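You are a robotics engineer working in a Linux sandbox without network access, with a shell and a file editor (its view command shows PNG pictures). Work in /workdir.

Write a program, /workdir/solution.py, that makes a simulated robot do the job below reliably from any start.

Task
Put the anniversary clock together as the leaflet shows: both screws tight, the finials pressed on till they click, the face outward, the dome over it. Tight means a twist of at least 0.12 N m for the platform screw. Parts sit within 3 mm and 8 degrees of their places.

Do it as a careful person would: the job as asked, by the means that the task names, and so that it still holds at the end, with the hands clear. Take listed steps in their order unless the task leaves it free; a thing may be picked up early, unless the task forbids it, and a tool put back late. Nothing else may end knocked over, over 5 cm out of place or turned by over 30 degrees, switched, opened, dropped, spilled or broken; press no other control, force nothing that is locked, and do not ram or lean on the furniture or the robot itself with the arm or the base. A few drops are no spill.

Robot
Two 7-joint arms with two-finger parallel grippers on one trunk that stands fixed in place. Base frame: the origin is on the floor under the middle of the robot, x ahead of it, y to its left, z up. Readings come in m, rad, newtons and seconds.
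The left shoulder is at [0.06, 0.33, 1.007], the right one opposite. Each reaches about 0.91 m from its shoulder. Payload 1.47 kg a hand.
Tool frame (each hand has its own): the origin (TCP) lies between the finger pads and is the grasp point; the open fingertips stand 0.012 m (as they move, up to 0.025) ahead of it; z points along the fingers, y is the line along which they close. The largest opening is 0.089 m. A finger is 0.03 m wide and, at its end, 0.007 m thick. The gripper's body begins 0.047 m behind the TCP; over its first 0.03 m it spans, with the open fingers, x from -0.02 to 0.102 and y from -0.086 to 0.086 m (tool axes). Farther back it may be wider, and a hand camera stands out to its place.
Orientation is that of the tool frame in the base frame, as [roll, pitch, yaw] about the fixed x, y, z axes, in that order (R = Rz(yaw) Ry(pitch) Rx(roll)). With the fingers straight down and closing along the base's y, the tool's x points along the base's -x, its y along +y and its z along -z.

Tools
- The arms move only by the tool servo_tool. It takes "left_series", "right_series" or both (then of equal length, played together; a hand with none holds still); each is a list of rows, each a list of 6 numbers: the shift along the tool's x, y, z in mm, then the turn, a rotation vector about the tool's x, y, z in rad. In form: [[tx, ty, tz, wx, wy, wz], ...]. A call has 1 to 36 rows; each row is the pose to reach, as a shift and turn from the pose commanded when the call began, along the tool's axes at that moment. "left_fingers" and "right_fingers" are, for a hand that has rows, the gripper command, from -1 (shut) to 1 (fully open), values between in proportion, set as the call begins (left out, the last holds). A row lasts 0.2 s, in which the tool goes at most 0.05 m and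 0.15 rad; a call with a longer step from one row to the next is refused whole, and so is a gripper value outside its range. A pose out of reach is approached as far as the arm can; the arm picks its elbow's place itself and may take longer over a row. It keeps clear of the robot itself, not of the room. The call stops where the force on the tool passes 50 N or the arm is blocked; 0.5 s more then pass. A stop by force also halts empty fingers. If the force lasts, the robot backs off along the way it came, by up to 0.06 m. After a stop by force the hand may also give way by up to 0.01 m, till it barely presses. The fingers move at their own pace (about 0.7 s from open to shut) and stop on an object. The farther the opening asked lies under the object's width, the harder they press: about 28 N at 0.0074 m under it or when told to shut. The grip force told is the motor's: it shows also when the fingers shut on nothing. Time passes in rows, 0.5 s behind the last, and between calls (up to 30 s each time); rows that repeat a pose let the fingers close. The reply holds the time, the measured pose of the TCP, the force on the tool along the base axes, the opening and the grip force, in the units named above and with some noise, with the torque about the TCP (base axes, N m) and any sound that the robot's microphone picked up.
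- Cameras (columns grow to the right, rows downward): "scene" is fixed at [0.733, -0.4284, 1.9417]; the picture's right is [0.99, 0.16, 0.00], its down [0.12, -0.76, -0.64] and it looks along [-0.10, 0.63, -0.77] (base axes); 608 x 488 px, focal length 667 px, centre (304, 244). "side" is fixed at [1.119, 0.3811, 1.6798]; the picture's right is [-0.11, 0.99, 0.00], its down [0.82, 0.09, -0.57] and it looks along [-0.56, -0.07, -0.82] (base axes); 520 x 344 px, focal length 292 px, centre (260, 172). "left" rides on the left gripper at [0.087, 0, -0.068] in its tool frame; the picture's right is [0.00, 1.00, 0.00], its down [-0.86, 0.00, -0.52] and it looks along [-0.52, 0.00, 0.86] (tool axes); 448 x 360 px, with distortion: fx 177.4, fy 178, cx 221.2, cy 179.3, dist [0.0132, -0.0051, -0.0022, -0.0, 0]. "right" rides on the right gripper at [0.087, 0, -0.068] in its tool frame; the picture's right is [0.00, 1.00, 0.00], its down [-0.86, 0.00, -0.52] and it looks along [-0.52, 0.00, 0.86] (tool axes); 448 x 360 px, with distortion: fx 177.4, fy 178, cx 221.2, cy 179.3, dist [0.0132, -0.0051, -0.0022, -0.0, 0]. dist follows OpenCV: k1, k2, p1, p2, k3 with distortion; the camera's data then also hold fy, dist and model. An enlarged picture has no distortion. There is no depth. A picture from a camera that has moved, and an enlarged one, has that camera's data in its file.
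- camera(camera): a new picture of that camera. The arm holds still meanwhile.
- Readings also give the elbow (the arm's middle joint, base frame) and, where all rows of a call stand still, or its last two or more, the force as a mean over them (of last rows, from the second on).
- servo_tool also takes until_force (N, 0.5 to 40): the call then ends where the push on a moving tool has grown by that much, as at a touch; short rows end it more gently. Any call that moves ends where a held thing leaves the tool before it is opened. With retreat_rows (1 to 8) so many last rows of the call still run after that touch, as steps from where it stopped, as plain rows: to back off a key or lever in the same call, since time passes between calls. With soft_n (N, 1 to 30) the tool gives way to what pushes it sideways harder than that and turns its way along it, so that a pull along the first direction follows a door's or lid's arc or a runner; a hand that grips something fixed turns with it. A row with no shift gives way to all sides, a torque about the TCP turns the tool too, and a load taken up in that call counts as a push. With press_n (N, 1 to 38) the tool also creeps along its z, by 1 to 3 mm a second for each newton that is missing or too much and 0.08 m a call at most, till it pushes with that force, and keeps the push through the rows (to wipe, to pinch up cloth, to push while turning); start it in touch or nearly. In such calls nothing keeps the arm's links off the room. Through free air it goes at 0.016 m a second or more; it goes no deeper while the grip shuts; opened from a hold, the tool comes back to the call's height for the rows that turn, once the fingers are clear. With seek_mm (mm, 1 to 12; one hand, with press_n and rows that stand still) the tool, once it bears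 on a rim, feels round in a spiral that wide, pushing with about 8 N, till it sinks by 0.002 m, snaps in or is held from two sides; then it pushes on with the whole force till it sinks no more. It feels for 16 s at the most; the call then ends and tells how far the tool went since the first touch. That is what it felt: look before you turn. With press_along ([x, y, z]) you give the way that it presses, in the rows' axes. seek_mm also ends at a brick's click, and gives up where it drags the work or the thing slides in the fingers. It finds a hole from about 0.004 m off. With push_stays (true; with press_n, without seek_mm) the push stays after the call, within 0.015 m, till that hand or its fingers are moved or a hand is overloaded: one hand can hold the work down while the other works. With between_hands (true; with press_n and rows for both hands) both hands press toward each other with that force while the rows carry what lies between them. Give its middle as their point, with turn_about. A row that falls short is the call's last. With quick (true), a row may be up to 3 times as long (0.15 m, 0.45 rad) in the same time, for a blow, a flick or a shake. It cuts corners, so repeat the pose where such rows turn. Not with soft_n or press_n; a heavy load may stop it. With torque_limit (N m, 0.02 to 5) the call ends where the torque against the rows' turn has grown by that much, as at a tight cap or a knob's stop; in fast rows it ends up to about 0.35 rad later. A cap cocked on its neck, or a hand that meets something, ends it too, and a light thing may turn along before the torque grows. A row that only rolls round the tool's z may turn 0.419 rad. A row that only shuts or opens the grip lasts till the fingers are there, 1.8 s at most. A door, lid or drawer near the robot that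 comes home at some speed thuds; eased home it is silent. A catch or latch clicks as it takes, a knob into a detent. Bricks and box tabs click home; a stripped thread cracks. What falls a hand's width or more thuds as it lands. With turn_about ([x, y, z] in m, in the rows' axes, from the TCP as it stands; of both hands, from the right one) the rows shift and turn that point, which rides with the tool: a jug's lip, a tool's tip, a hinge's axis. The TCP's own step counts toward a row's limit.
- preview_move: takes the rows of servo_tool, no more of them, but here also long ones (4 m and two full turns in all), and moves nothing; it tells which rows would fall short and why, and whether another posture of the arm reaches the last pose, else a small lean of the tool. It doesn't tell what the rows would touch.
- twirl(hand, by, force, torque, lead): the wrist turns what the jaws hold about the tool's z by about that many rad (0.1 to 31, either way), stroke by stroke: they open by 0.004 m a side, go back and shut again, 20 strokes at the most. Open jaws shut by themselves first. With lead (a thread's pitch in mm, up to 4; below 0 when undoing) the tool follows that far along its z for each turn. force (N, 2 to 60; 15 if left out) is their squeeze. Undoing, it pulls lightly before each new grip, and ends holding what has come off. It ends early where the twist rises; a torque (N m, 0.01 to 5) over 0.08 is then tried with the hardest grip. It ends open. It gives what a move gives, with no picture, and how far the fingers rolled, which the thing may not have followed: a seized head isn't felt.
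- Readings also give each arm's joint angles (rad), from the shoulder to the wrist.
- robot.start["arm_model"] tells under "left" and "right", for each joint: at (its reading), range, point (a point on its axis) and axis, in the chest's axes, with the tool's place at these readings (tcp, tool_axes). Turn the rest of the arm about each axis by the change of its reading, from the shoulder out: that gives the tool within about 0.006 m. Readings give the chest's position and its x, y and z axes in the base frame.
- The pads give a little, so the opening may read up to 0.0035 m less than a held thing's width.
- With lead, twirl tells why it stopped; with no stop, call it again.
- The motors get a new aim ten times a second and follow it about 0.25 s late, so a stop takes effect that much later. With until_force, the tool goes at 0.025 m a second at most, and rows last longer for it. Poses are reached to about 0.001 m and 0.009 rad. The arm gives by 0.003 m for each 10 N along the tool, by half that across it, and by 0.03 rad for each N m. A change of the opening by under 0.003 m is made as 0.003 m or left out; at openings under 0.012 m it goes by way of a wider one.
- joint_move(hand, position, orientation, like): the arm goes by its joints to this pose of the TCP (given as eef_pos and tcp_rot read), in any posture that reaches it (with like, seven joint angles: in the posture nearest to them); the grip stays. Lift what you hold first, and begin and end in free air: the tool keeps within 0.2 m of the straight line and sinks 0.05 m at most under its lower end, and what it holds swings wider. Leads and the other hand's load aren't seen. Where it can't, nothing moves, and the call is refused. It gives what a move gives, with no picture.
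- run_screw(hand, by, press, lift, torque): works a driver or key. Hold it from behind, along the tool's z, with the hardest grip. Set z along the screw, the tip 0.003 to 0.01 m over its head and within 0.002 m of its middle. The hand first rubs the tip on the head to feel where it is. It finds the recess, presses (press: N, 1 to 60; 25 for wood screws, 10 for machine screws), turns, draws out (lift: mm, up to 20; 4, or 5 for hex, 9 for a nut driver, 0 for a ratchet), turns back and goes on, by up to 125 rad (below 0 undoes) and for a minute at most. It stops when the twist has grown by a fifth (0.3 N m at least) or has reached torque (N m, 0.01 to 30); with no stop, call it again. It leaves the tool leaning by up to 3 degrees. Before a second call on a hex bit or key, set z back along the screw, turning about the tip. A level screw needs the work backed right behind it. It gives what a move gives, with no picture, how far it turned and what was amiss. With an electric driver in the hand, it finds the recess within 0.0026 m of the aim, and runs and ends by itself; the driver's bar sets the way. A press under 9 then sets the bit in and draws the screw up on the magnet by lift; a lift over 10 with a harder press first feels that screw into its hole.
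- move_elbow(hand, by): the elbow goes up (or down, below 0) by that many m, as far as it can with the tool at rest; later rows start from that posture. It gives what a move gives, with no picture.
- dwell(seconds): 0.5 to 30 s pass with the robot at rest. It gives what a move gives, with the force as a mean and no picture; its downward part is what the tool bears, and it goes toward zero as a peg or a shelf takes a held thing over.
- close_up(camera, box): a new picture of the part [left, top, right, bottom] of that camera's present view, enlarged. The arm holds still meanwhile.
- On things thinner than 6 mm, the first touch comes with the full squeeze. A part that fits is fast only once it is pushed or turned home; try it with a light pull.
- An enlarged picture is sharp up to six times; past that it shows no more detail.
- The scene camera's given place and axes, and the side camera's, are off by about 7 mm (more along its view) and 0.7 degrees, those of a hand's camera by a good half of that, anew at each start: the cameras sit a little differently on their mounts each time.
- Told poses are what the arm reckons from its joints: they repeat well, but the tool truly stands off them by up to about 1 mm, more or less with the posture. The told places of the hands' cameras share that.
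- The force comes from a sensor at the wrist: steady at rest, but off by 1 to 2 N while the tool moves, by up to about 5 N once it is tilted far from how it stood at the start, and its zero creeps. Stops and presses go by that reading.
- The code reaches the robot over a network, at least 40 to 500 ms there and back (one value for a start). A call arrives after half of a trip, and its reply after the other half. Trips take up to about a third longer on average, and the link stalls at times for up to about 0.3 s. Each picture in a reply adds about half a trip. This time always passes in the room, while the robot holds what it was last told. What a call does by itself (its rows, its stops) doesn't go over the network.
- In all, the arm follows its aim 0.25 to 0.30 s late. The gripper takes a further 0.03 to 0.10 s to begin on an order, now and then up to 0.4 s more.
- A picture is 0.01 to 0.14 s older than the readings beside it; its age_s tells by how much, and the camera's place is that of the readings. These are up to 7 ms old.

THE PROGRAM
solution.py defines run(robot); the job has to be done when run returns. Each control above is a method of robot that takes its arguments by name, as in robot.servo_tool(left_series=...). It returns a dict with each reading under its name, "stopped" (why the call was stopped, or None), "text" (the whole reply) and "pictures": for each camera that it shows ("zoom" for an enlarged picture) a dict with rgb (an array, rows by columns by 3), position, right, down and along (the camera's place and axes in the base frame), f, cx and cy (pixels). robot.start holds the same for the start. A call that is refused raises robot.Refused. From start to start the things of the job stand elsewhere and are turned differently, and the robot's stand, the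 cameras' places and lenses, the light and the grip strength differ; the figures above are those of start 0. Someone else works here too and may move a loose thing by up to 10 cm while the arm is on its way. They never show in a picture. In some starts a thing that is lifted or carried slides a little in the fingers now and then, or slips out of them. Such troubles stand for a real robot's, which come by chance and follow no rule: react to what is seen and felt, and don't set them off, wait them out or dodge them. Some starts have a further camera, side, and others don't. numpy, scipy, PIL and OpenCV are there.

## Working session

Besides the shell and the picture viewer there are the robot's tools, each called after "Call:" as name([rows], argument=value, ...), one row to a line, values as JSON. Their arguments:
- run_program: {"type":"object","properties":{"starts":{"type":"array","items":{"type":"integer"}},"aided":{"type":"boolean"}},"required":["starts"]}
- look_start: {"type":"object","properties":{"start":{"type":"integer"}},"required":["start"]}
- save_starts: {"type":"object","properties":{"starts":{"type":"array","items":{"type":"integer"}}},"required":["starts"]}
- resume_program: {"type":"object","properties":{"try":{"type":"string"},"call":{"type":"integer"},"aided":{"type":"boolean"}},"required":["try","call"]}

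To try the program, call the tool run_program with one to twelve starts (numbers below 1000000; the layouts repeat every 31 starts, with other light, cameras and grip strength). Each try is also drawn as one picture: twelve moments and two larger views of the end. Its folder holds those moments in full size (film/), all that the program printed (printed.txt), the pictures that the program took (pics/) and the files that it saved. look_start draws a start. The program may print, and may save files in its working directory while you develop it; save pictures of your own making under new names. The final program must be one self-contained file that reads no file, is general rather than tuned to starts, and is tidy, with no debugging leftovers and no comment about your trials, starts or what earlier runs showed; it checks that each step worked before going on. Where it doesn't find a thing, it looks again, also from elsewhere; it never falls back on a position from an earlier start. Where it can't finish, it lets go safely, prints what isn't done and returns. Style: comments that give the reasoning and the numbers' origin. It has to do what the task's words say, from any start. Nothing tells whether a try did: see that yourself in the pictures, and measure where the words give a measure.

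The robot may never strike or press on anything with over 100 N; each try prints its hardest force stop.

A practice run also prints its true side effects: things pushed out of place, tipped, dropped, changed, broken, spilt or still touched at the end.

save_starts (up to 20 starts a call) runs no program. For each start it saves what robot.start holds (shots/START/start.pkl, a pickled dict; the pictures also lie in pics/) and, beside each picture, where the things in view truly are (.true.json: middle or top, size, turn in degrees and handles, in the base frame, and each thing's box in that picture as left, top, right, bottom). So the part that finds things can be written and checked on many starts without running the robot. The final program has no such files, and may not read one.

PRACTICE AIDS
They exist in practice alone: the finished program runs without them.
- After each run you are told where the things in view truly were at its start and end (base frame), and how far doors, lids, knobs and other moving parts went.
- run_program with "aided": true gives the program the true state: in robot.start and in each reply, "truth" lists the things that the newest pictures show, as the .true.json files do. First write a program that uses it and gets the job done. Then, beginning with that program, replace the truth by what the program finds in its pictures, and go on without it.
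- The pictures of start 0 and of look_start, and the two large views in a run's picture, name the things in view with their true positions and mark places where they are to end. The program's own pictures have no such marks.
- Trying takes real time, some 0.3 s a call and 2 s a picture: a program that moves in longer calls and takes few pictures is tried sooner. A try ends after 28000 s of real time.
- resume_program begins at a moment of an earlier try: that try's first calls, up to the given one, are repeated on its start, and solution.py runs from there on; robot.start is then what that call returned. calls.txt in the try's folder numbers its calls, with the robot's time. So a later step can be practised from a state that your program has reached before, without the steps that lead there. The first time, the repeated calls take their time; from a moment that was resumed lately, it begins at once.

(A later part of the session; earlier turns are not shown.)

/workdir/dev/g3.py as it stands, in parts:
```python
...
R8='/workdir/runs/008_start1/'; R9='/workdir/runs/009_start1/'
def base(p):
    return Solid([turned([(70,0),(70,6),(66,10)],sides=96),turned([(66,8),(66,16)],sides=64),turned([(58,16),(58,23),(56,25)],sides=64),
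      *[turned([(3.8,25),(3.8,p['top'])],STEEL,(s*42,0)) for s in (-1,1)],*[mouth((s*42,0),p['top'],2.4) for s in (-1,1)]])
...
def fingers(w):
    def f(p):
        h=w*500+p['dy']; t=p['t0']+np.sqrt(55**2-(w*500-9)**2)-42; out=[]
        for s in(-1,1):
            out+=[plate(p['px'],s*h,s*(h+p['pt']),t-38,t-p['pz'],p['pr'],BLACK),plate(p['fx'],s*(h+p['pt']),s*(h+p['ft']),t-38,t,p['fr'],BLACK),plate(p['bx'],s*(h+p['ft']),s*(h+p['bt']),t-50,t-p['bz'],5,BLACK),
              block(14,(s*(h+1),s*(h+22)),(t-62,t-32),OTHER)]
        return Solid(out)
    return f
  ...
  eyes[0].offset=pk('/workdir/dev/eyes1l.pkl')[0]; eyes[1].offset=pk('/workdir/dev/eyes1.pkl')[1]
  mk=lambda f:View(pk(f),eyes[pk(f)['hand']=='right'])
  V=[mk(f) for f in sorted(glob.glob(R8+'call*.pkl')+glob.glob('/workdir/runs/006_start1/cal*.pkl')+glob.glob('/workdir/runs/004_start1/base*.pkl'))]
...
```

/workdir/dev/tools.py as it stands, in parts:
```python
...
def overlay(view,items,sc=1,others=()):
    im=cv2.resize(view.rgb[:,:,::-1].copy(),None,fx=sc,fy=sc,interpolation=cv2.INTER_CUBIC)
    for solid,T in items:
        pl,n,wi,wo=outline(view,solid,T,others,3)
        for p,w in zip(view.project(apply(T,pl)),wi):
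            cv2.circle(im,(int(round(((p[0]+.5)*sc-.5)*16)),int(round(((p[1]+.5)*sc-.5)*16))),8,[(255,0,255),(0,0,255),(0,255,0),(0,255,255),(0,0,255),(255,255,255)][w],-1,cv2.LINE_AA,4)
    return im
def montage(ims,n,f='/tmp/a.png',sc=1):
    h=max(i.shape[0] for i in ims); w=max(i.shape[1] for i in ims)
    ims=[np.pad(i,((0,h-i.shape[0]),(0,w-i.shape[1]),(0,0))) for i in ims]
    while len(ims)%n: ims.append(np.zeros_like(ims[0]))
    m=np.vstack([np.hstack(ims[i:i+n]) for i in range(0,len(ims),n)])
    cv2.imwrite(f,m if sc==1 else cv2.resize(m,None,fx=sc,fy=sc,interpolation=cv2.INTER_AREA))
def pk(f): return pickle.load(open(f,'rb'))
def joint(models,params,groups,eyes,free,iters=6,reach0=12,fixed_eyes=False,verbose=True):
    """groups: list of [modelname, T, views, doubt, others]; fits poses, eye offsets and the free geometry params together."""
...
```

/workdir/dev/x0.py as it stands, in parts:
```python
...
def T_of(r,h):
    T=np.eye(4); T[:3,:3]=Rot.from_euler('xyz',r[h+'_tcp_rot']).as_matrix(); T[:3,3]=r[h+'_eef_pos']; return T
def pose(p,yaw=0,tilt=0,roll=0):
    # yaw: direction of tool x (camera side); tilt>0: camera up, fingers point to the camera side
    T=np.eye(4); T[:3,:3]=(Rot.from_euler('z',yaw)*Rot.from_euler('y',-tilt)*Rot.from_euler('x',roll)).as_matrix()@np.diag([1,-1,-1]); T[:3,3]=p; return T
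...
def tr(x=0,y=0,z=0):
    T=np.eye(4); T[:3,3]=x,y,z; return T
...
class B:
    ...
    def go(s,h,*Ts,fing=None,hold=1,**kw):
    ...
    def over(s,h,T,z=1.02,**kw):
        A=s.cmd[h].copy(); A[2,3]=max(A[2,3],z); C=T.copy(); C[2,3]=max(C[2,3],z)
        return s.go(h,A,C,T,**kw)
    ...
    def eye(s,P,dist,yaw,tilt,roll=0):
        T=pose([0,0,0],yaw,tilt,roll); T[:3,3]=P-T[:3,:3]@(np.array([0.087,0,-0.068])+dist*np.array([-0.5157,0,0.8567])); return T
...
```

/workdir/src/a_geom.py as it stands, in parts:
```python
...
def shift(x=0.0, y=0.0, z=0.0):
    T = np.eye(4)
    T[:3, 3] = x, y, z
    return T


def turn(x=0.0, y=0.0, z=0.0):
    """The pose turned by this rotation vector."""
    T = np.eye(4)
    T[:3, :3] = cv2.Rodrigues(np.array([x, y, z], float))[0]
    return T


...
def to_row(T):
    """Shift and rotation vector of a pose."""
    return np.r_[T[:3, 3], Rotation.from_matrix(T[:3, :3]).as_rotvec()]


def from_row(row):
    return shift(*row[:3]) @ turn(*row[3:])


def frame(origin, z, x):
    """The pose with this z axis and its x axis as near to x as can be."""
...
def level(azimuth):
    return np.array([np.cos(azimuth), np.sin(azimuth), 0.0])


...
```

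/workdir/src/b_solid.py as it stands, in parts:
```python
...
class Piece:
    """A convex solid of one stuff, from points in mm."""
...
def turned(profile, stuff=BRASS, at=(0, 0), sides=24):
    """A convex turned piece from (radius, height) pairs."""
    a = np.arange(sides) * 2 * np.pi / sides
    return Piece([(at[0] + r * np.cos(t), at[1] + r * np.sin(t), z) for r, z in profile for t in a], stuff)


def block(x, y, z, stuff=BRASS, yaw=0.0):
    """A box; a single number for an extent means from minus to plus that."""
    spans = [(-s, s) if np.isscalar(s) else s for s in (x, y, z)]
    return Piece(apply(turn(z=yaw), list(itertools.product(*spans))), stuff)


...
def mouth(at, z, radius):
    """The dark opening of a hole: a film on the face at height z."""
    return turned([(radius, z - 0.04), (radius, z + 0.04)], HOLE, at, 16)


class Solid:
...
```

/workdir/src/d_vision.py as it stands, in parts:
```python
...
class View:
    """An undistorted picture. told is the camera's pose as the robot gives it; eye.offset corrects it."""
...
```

View /tmp/a.png

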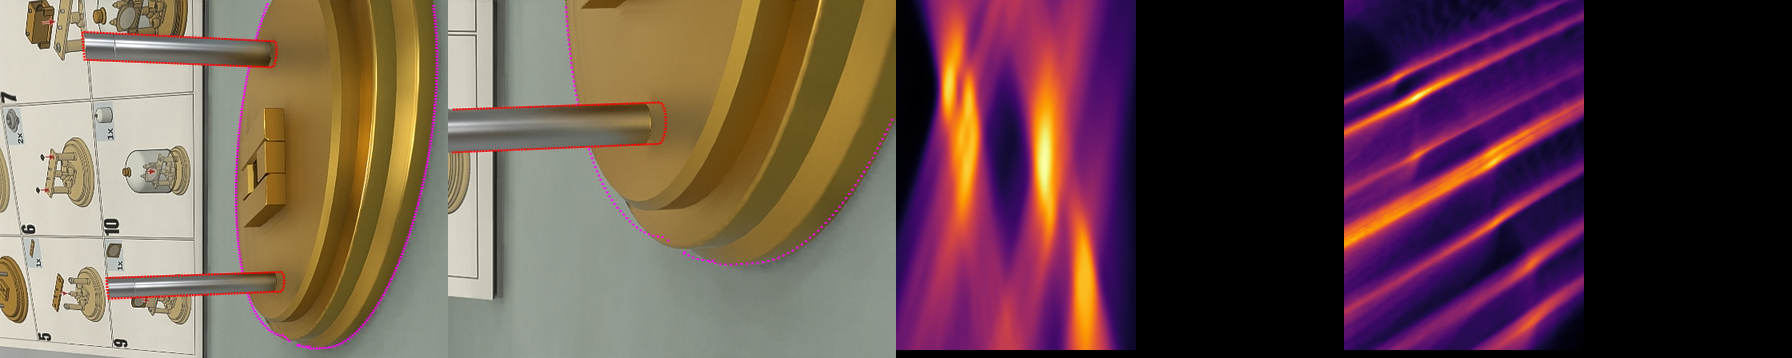

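```bash
cd /workdir; sed -i "s/pk(f)\['hand'\]=='right'/pk(f).get('hand')=='right'/" dev/g3.py; cat dev/x0.py > solution.py; cat >> solution.py <<'E'
def run(robot):
    b=B(robot)
    b.go('right',pose([0.44,-0.30,1.05],.5))
    P=np.array([.605,.03,.835]); k=0
    def shot(T):
        nonlocal k
        b.go('left',T,hold=2)
        p=robot.close_up(camera='left',box=[140,110,310,246])['pictures']['zoom']; p['T']=T_of(b.last,'left'); p['cmd']=T; p['q']=b.last['left_joint angles']
        pickle.dump(p,open('s%02d.pkl'%k,'wb')); k+=1
    T0=b.eye(P+[0,0,-.03],.16,-.3,.1)
    b.over('left',T0,1.0)
    for d in [0,0.2,0.4,0.6,0.8,1.0,1.2,1.0,0.8,0.6,0.4,0.2,0]: shot(tr(d/1000,0,0)@T0)
    for d in [0.2,0.4,0.6,0.8,1.0,0.8,0.6,0.4,0.2,0]: shot(tr(0,d/1000,0)@T0)
    for d in [(10,0,0),(0,0,0),(-10,0,0),(0,0,0),(0,10,0),(0,0,0),(0,-10,0),(0,0,0),(0,0,10),(0,0,5),(0,0,0),(0,0,-5),(0,0,0)]: shot(tr(*np.array(d)/1000)@T0)
E
python3 dev/g3.py
```

```text
median |res| px 0.46 n 9419
 eye [ 4.82 -2.55 -4.96  4.21  0.19 -4.19] sd [0.09 0.12 0.06 0.38 0.33 0.56]
 eye [-0.09  0.59 -3.77 -3.73  4.75  1.14] sd [0.21 0.2  0.1  0.62 0.72 1.22]
  top=93.97(0.07)
[0.6046316  0.02996648 0.74018353 0.00005857 0.00004127 1.30762586]
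[ 0.60513209  0.029904    0.74107444 -0.00000282  0.00002731  1.29926032]
[array([ 0.0862,  0.    , -0.0674]), array([ 0.0862,  0.    , -0.0674]), array([ 0.0862,  0.    , -0.0675])] [[-0.0001 -0.8565 -0.5161]
 [ 1.      0.0001 -0.0003]
 [ 0.0003 -0.5161  0.8565]]
median |res| px 0.81 n 1168
  dy=0.01(0.01), t0=13.12(0.22), px=15.30(0.05), pt=1.69(0.10), pz=0.70(0.24), pr=4.53(0.17), fx=15.09(0.05), ft=7.03(0.03), fr=2.56(0.35), bx=9.13(0.04), bt=12.94(0.02), bz=9.74(0.22)
[array([ 0.0862, -0.    , -0.0679]), array([ 0.0862, -0.    , -0.0679]), array([ 0.0863, -0.    , -0.0679])] [[-0.0005 -0.8559 -0.5171]
 [ 1.     -0.0006  0.0001]
 [-0.0004 -0.5171  0.8559]]
median |res| px 0.64 n 600
  dy=0.65(0.02), t0=11.96(0.42), px=15.87(0.06), pt=1.66(0.60), pz=0.42(0.47), pr=3.65(0.30), fx=16.19(0.05), ft=6.05(0.04), fr=3.26(0.64), bx=8.89(0.06), bt=12.16(0.03), bz=9.06(0.42)
```

Call:
run_program(starts=[1], aided=true)

```text
start 1: the program ran to its end; ended at 66 s after 75 calls; force stops 0; side effects: none; picture: runs/011_start1/film.png
truly, at the start (base frame, m): clock base middle [0.605, 0.03, 0.788], turned 75.0 degrees; pendulum middle [0.699, 0.225, 0.771], turned -103.0 degrees; pendulum weight middle [0.554, 0.402, 0.756], turned 38.0 degrees; pendulum weight middle [0.556, 0.458, 0.756], turned -72.0 degrees; pendulum weight middle [0.644, 0.371, 0.756], turned -66.0 degrees; pendulum weight middle [0.685, 0.451, 0.756], turned -96.0 degrees; pillar middle [0.66, 0.48, 0.781], turned -90.0 degrees; pillar middle [0.66, 0.42, 0.781], turned -90.0 degrees; platform middle [0.751, 0.485, 0.762], turned -68.0 degrees; clock movement middle [0.659, -0.34, 0.769], turned 31.0 degrees; clock face middle [0.765, 0.315, 0.776], turned -90.0 degrees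; clear dome middle [0.721, -0.163, 0.845], turned -113.0 degrees; platform screw middle [0.58, -0.229, 0.752], turned 109.0 degrees; platform screw middle [0.539, -0.291, 0.744], turned 162.0 degrees; finial middle [0.8, -0.317, 0.754], turned -61.0 degrees; finial middle [0.868, -0.168, 0.746], turned 114.0 degrees
truly, at the end (base frame, m): clock base middle [0.605, 0.03, 0.788], turned 75.0 degrees; pendulum middle [0.699, 0.225, 0.771], turned -103.0 degrees; pendulum weight middle [0.554, 0.402, 0.756], turned 38.0 degrees; pendulum weight middle [0.556, 0.458, 0.756], turned -72.0 degrees; pendulum weight middle [0.644, 0.371, 0.756], turned -66.0 degrees; pendulum weight middle [0.685, 0.451, 0.756], turned -96.0 degrees; pillar middle [0.66, 0.48, 0.781], turned -90.0 degrees; pillar middle [0.66, 0.42, 0.781], turned -90.0 degrees; platform middle [0.751, 0.485, 0.762], turned -68.0 degrees; clock movement middle [0.659, -0.34, 0.769], turned 31.0 degrees; clock face middle [0.765, 0.315, 0.776], turned -90.0 degrees; clear dome middle [0.721, -0.163, 0.845], turned -113.0 degrees; platform screw middle [0.58, -0.229, 0.752], turned 109.0 degrees; platform screw middle [0.539, -0.291, 0.744], turned 162.0 degrees; finial middle [0.8, -0.317, 0.754], turned -61.0 degrees; finial middle [0.868, -0.168, 0.746], turned 114.0 degrees
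```

View /tmp/a.png

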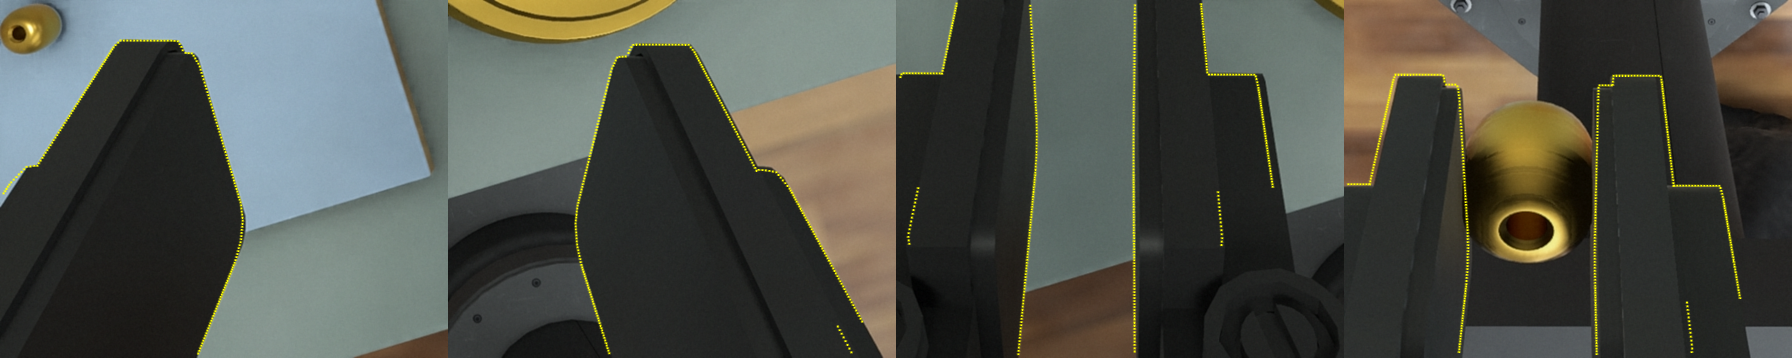

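```bash
cd /workdir; cat > dev/g4.py <<'E'
exec(open('/workdir/dev/g3.py').read().split("if __name__")[0])
e=Eye(); e.offset=pk('/workdir/dev/eyes1.pkl')[0]
B=base(dict(top=94.5)); T=shift(.6046,.02997,.740)@turn(z=1.3076)
fs=sorted(glob.glob('/workdir/runs/011_start1/s*.pkl')); p0=pk(fs[0])
ref=None
for f in fs:
    p=pk(f); v=View(p,e); v.told=p['cmd']@from_row(np.array([0.0865,0,-0.0676,-0.4258,-0.4258,1.5286]))
    T2,s=fit(B,T,[v],np.array([.02,.02,1e-6,1e-6,1e-6,1e-6]),reach=.002,spacing=2)
    d=-(T2[:3,3]-T[:3,3])*1000
    if ref is None: ref=d
    c=(p['cmd'][:3,3]-p0['cmd'][:3,3])*1000
    print('cmd',c.round(1),'| seen-cmd',(d-ref)[:2].round(2),'| tcp-cmd',((p['T']-p['cmd'])[:3,3]*1000).round(2),'| cam-cmd',((p['position']-v.told[:3,3])*1000).round(2),(to_row(inv(v.told)@View(p,e).told)[3:]*1000).round(1))
E
python3 dev/g4.py
```

```text
cmd [0. 0. 0.] | seen-cmd [0. 0.] | tcp-cmd [-0.05 -0.06 -0.28] | cam-cmd [-0.22 -0.72 -0.58] [-2.1 -1.2  3.5]
cmd [0.2 0.  0. ] | seen-cmd [-0.2   0.01] | tcp-cmd [-0.25 -0.06 -0.28] | cam-cmd [-0.42 -0.72 -0.68] [-2.1 -1.2  3.5]
cmd [0.4 0.  0. ] | seen-cmd [-0.4   0.01] | tcp-cmd [-0.45 -0.06 -0.28] | cam-cmd [-0.62 -0.72 -0.68] [-2.1 -1.2  3.5]
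cmd [0.6 0.  0. ] | seen-cmd [-0.6  0. ] | tcp-cmd [-0.65 -0.06 -0.28] | cam-cmd [-0.82 -0.72 -0.68] [-2.1 -1.2  3.5]
cmd [0.8 0.  0. ] | seen-cmd [ 0.22 -0.12] | tcp-cmd [ 0.15 -0.46 -0.38] | cam-cmd [-0.02 -0.82 -0.58] [-2.4 -0.8  3.1]
cmd [1. 0. 0.] | seen-cmd [-0.02 -0.13] | tcp-cmd [-0.05 -0.46 -0.28] | cam-cmd [-0.32 -0.82 -0.58] [-2.4 -0.8  3.1]
cmd [1.2 0.  0. ] | seen-cmd [-0.21 -0.14] | tcp-cmd [-0.25 -0.46 -0.28] | cam-cmd [-0.52 -0.82 -0.58] [-2.4 -0.8  3.1]
cmd [1. 0. 0.] | seen-cmd [-0.   -0.13] | tcp-cmd [-0.05 -0.46 -0.28] | cam-cmd [-0.32 -0.82 -0.58] [-2.4 -0.8  3.1]
cmd [0.8 0.  0. ] | seen-cmd [ 0.2  -0.11] | tcp-cmd [ 0.15 -0.46 -0.28] | cam-cmd [-0.02 -0.82 -0.58] [-2.4 -0.8  3.1]
cmd [0.6 0.  0. ] | seen-cmd [ 0.4 -0.1] | tcp-cmd [ 0.35 -0.46 -0.28] | cam-cmd [ 0.18 -0.82 -0.58] [-2.4 -0.8  3. ]
cmd [0.4 0.  0. ] | seen-cmd [-0.39 -0.01] | tcp-cmd [-0.35 -0.26 -0.38] | cam-cmd [-0.62 -0.62 -0.78] [-2.3 -0.7  3.5]
cmd [0.2 0.  0. ] | seen-cmd [-0.2  -0.01] | tcp-cmd [-0.15 -0.26 -0.38] | cam-cmd [-0.42 -0.62 -0.78] [-2.3 -0.7  3.5]
cmd [0. 0. 0.] | seen-cmd [ 0.02 -0.02] | tcp-cmd [ 0.05 -0.26 -0.38] | cam-cmd [-0.22 -0.62 -0.78] [-2.4 -0.7  3.5]
cmd [0.  0.2 0. ] | seen-cmd [ 0.02 -0.21] | tcp-cmd [ 0.05 -0.46 -0.38] | cam-cmd [-0.22 -0.82 -0.78] [-2.4 -0.7  3.5]
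cmd [0.  0.4 0. ] | seen-cmd [ 0.03 -0.4 ] | tcp-cmd [ 0.05 -0.66 -0.38] | cam-cmd [-0.22 -1.02 -0.78] [-2.4 -0.7  3.4]
cmd [0.  0.6 0. ] | seen-cmd [0.15 0.37] | tcp-cmd [ 0.05  0.24 -0.28] | cam-cmd [-0.22 -0.22 -0.58] [-2.3 -0.8  3.5]
cmd [0.  0.8 0. ] | seen-cmd [0.15 0.17] | tcp-cmd [ 0.05 -0.06 -0.28] | cam-cmd [-0.22 -0.52 -0.68] [-2.4 -0.9  3.6]
cmd [0. 1. 0.] | seen-cmd [ 0.17 -0.03] | tcp-cmd [ 0.05 -0.26 -0.28] | cam-cmd [-0.22 -0.72 -0.68] [-2.4 -0.9  3.6]
cmd [0.  0.8 0. ] | seen-cmd [0.16 0.17] | tcp-cmd [ 0.05 -0.06 -0.28] | cam-cmd [-0.22 -0.52 -0.68] [-2.4 -0.9  3.6]
cmd [0.  0.6 0. ] | seen-cmd [0.14 0.36] | tcp-cmd [ 0.05  0.14 -0.28] | cam-cmd [-0.22 -0.32 -0.68] [-2.4 -0.9  3.6]
cmd [0.  0.4 0. ] | seen-cmd [0.16 0.57] | tcp-cmd [ 0.05  0.34 -0.28] | cam-cmd [-0.22 -0.02 -0.68] [-2.4 -0.9  3.5]
cmd [0.  0.2 0. ] | seen-cmd [ 0.06 -0.22] | tcp-cmd [-0.25 -0.36 -0.48] | cam-cmd [-0.12 -0.72 -0.68] [-2.4 -1.1  3.4]
cmd [0. 0. 0.] | seen-cmd [ 0.05 -0.01] | tcp-cmd [-0.25 -0.16 -0.38] | cam-cmd [-0.12 -0.52 -0.68] [-2.3 -1.2  3.4]
cmd [10.  0.  0.] | seen-cmd [-0.6   0.14] | tcp-cmd [-0.75  0.04 -0.28] | cam-cmd [-0.52 -0.52 -0.88] [-2.8 -1.1  3.1]
cmd [0. 0. 0.] | seen-cmd [-0.04  0.21] | tcp-cmd [-0.35  0.04  0.12] | cam-cmd [-0.32 -0.42 -0.58] [-2.1 -1.   3.3]
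cmd [-10.   0.   0.] | seen-cmd [-0.59  0.11] | tcp-cmd [-0.85  0.24 -0.18] | cam-cmd [-0.92 -0.62 -0.58] [-2.1 -0.9  3.6]
cmd [0. 0. 0.] | seen-cmd [-0.2  -0.33] | tcp-cmd [-0.35 -0.56  0.02] | cam-cmd [-0.22 -1.02 -0.48] [-2.1 -1.   3.4]
cmd [ 0. 10.  0.] | seen-cmd [-0.47  0.36] | tcp-cmd [-0.65  0.34  0.02] | cam-cmd [-0.62 -0.32 -0.48] [-2.4 -1.   3.3]
cmd [0. 0. 0.] | seen-cmd [-0.66 -0.59] | tcp-cmd [-0.85 -0.76 -0.18] | cam-cmd [-0.92 -1.02 -0.48] [-2.5 -1.3  3.2]
cmd [  0. -10.   0.] | seen-cmd [-0.44  0.26] | tcp-cmd [-0.55 -0.06  0.02] | cam-cmd [-0.62 -0.52 -0.38] [-2.6 -1.1  3.5]
cmd [0. 0. 0.] | seen-cmd [-0.78  0.02] | tcp-cmd [-0.75 -0.06 -0.08] | cam-cmd [-1.22 -0.72 -0.58] [-2.1 -0.8  3.4]
cmd [ 0.  0. 10.] | seen-cmd [-0.23  0.09] | tcp-cmd [-0.35 -0.16 -0.08] | cam-cmd [-0.42 -0.72 -0.38] [-2.3 -0.8  3.3]
cmd [0. 0. 5.] | seen-cmd [ 0.07 -0.04] | tcp-cmd [-0.35 -0.26 -0.28] | cam-cmd [-0.32 -0.72 -0.78] [-2.4 -1.   3.5]
cmd [0. 0. 0.] | seen-cmd [-0.11  0.05] | tcp-cmd [-0.15 -0.06 -0.18] | cam-cmd [-0.32 -0.62 -0.68] [-2.3 -0.7  2.9]
cmd [ 0.  0. -5.] | seen-cmd [ 0.02 -0.02] | tcp-cmd [-0.35 -0.16 -0.18] | cam-cmd [-0.32 -0.82 -0.78] [-2.3 -0.8  3.3]
cmd [0. 0. 0.] | seen-cmd [-0.27  0.16] | tcp-cmd [-0.35 -0.06  0.12] | cam-cmd [-0.52 -0.52 -0.48] [-2.3 -0.9  3. ]
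```

```bash
cd /workdir
cat > dev/g5.py <<'E'
exec(open('/workdir/dev/g3.py').read().split("if __name__")[0])
eyes=[Eye(),Eye()]
for e,o in zip(eyes,pk('/workdir/dev/eyes1.pkl')): e.offset=o
MOUNT=frame([.0865,0,-.0676],[-.517,0,.856],[0,1,0])
FP=dict(dy=0,t0=12.5,px=15.3,pt=2,pz=.8,pr=4,fx=15.6,ft=7,fr=3,bx=9,bt=13,bz=9.5)
def mk(f,ey=None):
    p=pk(f); hid=[(fingers(p['ws'][h])(FP),p['Ts'][h]) for h in HANDS] if 'ws' in p else []
    return View(p,(ey or eyes)[p.get('hand')=='right'],hid)
def pend(p):
    a=p['pa']/2**.5
    return Solid([block(p['f'],p['f'],(0,p['fz'])),*[block(p['al'],p['aw'],(p['fz'],p['az']),yaw=s*np.pi/4) for s in(-1,1)],turned([(p['sr'],p['az']),(p['sr'],p['b0'])]),
      turned([(p['sr'],p['b0']),(p['br'],p['b1']),(p['br'],p['b2']),(p['tr'],p['b3'])]),turned([(p['tr'],p['b3']),(p['tr'],p['H'])]),*[pin((x*a,y*a),p['az'],p['pt_'],p['pr_']) for x in(-1,1) for y in(-1,1)]])
def weight(p): return Solid([turned([(p['r0'],0),(p['r1'],p['z1']),(p['r2'],p['z2']),(p['r2'],p['H']-p['z2']),(p['r1'],p['H']-p['z1']),(p['r0'],p['H'])])])
def pillar(p):
    H=p['H']; return Solid([turned([(p['r'],6),(p['r'],H-6)]),turned([(p['c'],0),(p['c'],p['z1']),(p['g'],p['z2'])]),turned([(p['c'],H),(p['c'],H-p['z1']),(p['g'],H-p['z2'])])])
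def platform(p): return Solid([block(p['L'],p['W'],(0,p['t'])),*[pin((s*p['a'],p['oy']),p['t'],p['H'],p['r']) for s in(-1,1)],*[mouth((s*p['ha'],0),p['t'],p['hr']) for s in(-1,1)]])
def face(p): return Solid([Piece([(s*x,y,z) for s in(-1,1) for y in(-p['t'],p['t']) for x,z in[(p['W']-1.5,0),(p['W'],1.5),(p['W'],p['z1']),(p['x2'],p['z2']),(.1,p['H'])]],BRASS)])
def movement(p):
    y0=-p['W']; y1=y0-p['D']
    return Solid([block(p['L'],p['W'],(0,p['h'])),block(p['C'],(y1,y0),(0,p['fl'])),*[block((s*p['ci'],s*p['C']),(y1,y1+p['lip']),(0,p['ch'])) for s in(-1,1)],*[block((s*p['si'],s*p['C']),(y1,y0),(0,p['ch'])) for s in(-1,1)],
       *[pin((s*p['a'],p['oy']),p['h'],p['H'],p['r']) for s in(-1,1)]])
def finial(p): return Solid([turned([(p['r'],0),(p['r'],p['z1']),(p['n'],p['z2'])]),turned([(p['n'],p['z2']),(p['b'],p['z3']),(p['t'],p['H'])])])
ims=[]
def go(name,model,P,groups,reach=20):
    G=[[name,T,V,d,()] for T,V,d in groups]
    for g in G: g[1],s=fit(model(P),g[1],g[2],g[3],reach=.004,rounds=5)
    print('==',name); joint({name:model},P,G,eyes,list(P),iters=8,reach0=7,fixed_eyes=True)
    for g in G: print('  ',to_row(g[1]).round(4))
    ims.extend(overlay(v,[(model(P),g[1])]) for g in G[:2] for v in g[2][-1:])
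    return G
def held(f,z,yaw=0):
    p=pk(f); h='left' if p['hand']=='right' else 'right'
    return p['Ts'][h]@shift(0,0,z)@turn(x=np.pi)@turn(z=yaw),[mk(f)],np.array([.002]*3+[.02,.02,.1])
gl=lambda s:[mk(f) for f in sorted(glob.glob(s))]
if __name__=='__main__':
  go('pend',pend,dict(f=4.7,fz=7,al=28,aw=2.5,az=10,sr=2.9,b0=34,b1=38,b2=54,b3=57,br=6.5,tr=2,H=63,pa=23,pt_=23,pr_=1.8),
   [(shift(.699,.225,.74)@turn(z=np.radians(-103)),gl(R8+'pendulum?.pkl'),FLAT)]+[held(R9+'pendulum%d.pkl'%k,.07) for k in range(3)])
  go('weight',weight,dict(r0=5,r1=7.2,z1=2,r2=8,z2=5,H=16),[(shift(.644,.371,.748),gl(R8+'weight?.pkl'),FLAT),held(R9+'weight1.pkl',.030),held(R9+'weight0.pkl',.030)])
  go('pillar',pillar,dict(r=7,c=7.6,z1=4,z2=6.5,g=6.5,H=66),[(shift(.66,.42,.748),gl(R8+'pillar?.pkl'),FLAT),held(R9+'pillar1.pkl',.077),held(R9+'pillar0.pkl',.077)])
  T=shift(.751,.485,.762)@turn(z=np.radians(-68))@turn(y=-.17)@shift(0,0,-.0065)
  go('platform',platform,dict(L=52,W=14,t=5,a=11,oy=0,H=13,r=1.8,ha=42,hr=4.6),[(T,gl(R8+'platform?.pkl'),FREE)])
  go('face',face,dict(t=1.6,W=25,z1=48,x2=13,z2=55,H=57),[(shift(.765,.315,.748)@turn(z=-1.5708),gl(R8+'face?.pkl'),FREE)])
  go('movement',movement,dict(L=23,W=11,h=37,D=7,C=28.5,fl=3,ci=21,si=25.5,lip=3,ch=22,a=18,oy=0,H=43,r=1.8),[(shift(.659,-.34,.748)@turn(z=np.radians(31))@shift(0,.0035,0),gl(R8+'movement?.pkl'),FLAT)])
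  go('finial',finial,dict(r=6,z1=16,n=2.5,z2=19,b=4,z3=22,t=.7,H=31),[(frame([.8,-.317,.754],level(np.radians(-61)),UP)@shift(0,0,-.0155),gl(R8+'finial?.pkl'),FREE)])
  montage(ims,5,sc=.85)
E
python3 dev/g5.py
```

```text
== pend
median |res| px 0.26 n 1723
  f=4.76(0.03), fz=7.40(0.05), al=27.07(0.04), aw=2.69(0.02), az=9.35(0.04), sr=2.72(0.02), b0=34.00(1.00), b1=36.63(0.15), b2=52.67(0.23), b3=56.61(0.25), br=6.17(0.02), tr=1.38(0.06), H=61.97(0.14), pa=22.48(0.03), pt_=22.92(0.06), pr_=1.95(0.02)
   [ 0.6984  0.2246  0.7397  0.     -0.     -1.7927]
   [ 0.5589  0.0609  1.0079 -0.0108  0.0024  0.0039]
   [ 0.56    0.0806  1.0085 -0.0119 -0.0074 -1.564 ]
   [ 0.5604  0.0523  1.0283 -0.9323 -0.9286 -1.352 ]
== weight
median |res| px 0.38 n 276
  r0=4.94(0.07), r1=7.58(0.05), z1=2.98(0.16), r2=7.88(0.04), z2=6.03(0.75), H=15.57(0.10)
   [ 0.6432  0.3707  0.7476 -0.      0.     -1.311 ]
   [ 0.5593  0.0799  1.031  -0.0128  0.0002 -1.5821]
   [ 0.5596  0.0584  1.0308  0.0133  0.0139 -0.0113]
== pillar
median |res| px 0.13 n 518
  r=6.64(0.02), c=7.84(0.04), z1=2.84(0.55), z2=6.47(0.94), g=6.41(0.38), H=65.19(0.15)
   [ 0.6594  0.4196  0.7474 -0.     -0.      0.542 ]
   [ 0.5605  0.0803  1.0062 -0.0049 -0.0158 -1.6905]
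   [ 0.5599  0.0616  1.0061 -0.0035  0.0045 -0.1379]
== platform
median |res| px 0.16 n 498
  L=51.62(0.06), W=13.77(0.03), t=4.09(0.21), a=11.84(0.11), oy=0.02(0.12), H=12.82(0.30), r=1.88(0.08), ha=41.90(0.09), hr=4.64(0.06)
   [ 0.7505  0.4833  0.7548 -0.161  -0.1001 -1.1957]
== face
median |res| px 0.49 n 324
  t=1.27(0.06), W=24.47(0.05), z1=48.87(0.29), x2=13.14(0.84), z2=55.40(0.51), H=57.69(0.40)
   [ 0.762   0.316   0.7461 -0.0186  0.0521 -1.5671]
== movement
median |res| px 0.71 n 642
  L=23.76(0.03), W=10.82(0.03), h=35.71(0.11), D=6.90(0.07), C=28.08(0.08), fl=2.96(0.72), ci=20.63(0.24), si=27.35(0.28), lip=3.00(1.00), ch=21.13(0.17), a=17.39(0.09), oy=1.39(0.09), H=43.03(0.24), r=1.56(0.06)
   [ 0.6571 -0.3373  0.7491  0.      0.      0.5335]
== finial
median |res| px 0.20 n 195
  r=5.65(0.03), z1=15.81(0.76), n=2.53(0.55), z2=18.80(0.76), b=4.13(0.55), z3=21.96(0.94), t=0.54(0.62), H=30.61(0.22)
   [ 0.7932 -0.3043  0.7541  1.5556 -0.995   1.594 ]
```

View /tmp/a.png

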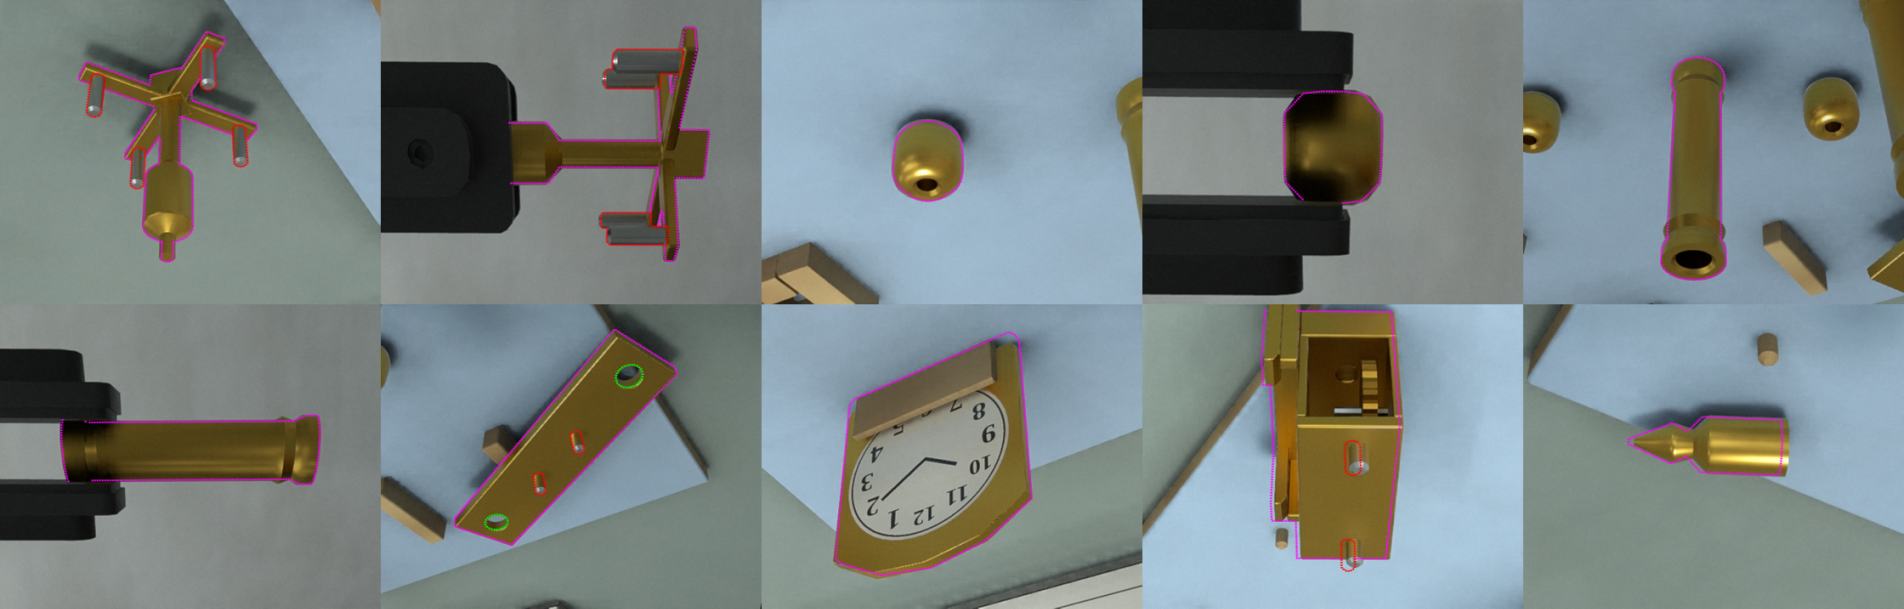

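```bash
cd /workdir; ls; ls src dev runs
```

```text
dev
pics
runs
shots
solution.py
src
start0
dev:
eyes1.pkl
eyes1l.pkl
g1.py
g2.py
g3.py
g4.py
g5.py
mont.py
rect.py
tools.py
x0.py

runs:
002_start0
003_start0
004_start1
005_start1
006_start1
007_start1
008_start1
009_start1
010_start12
010_start8
011_start1

src:
a_geom.py
b_solid.py
d_vision.py
```

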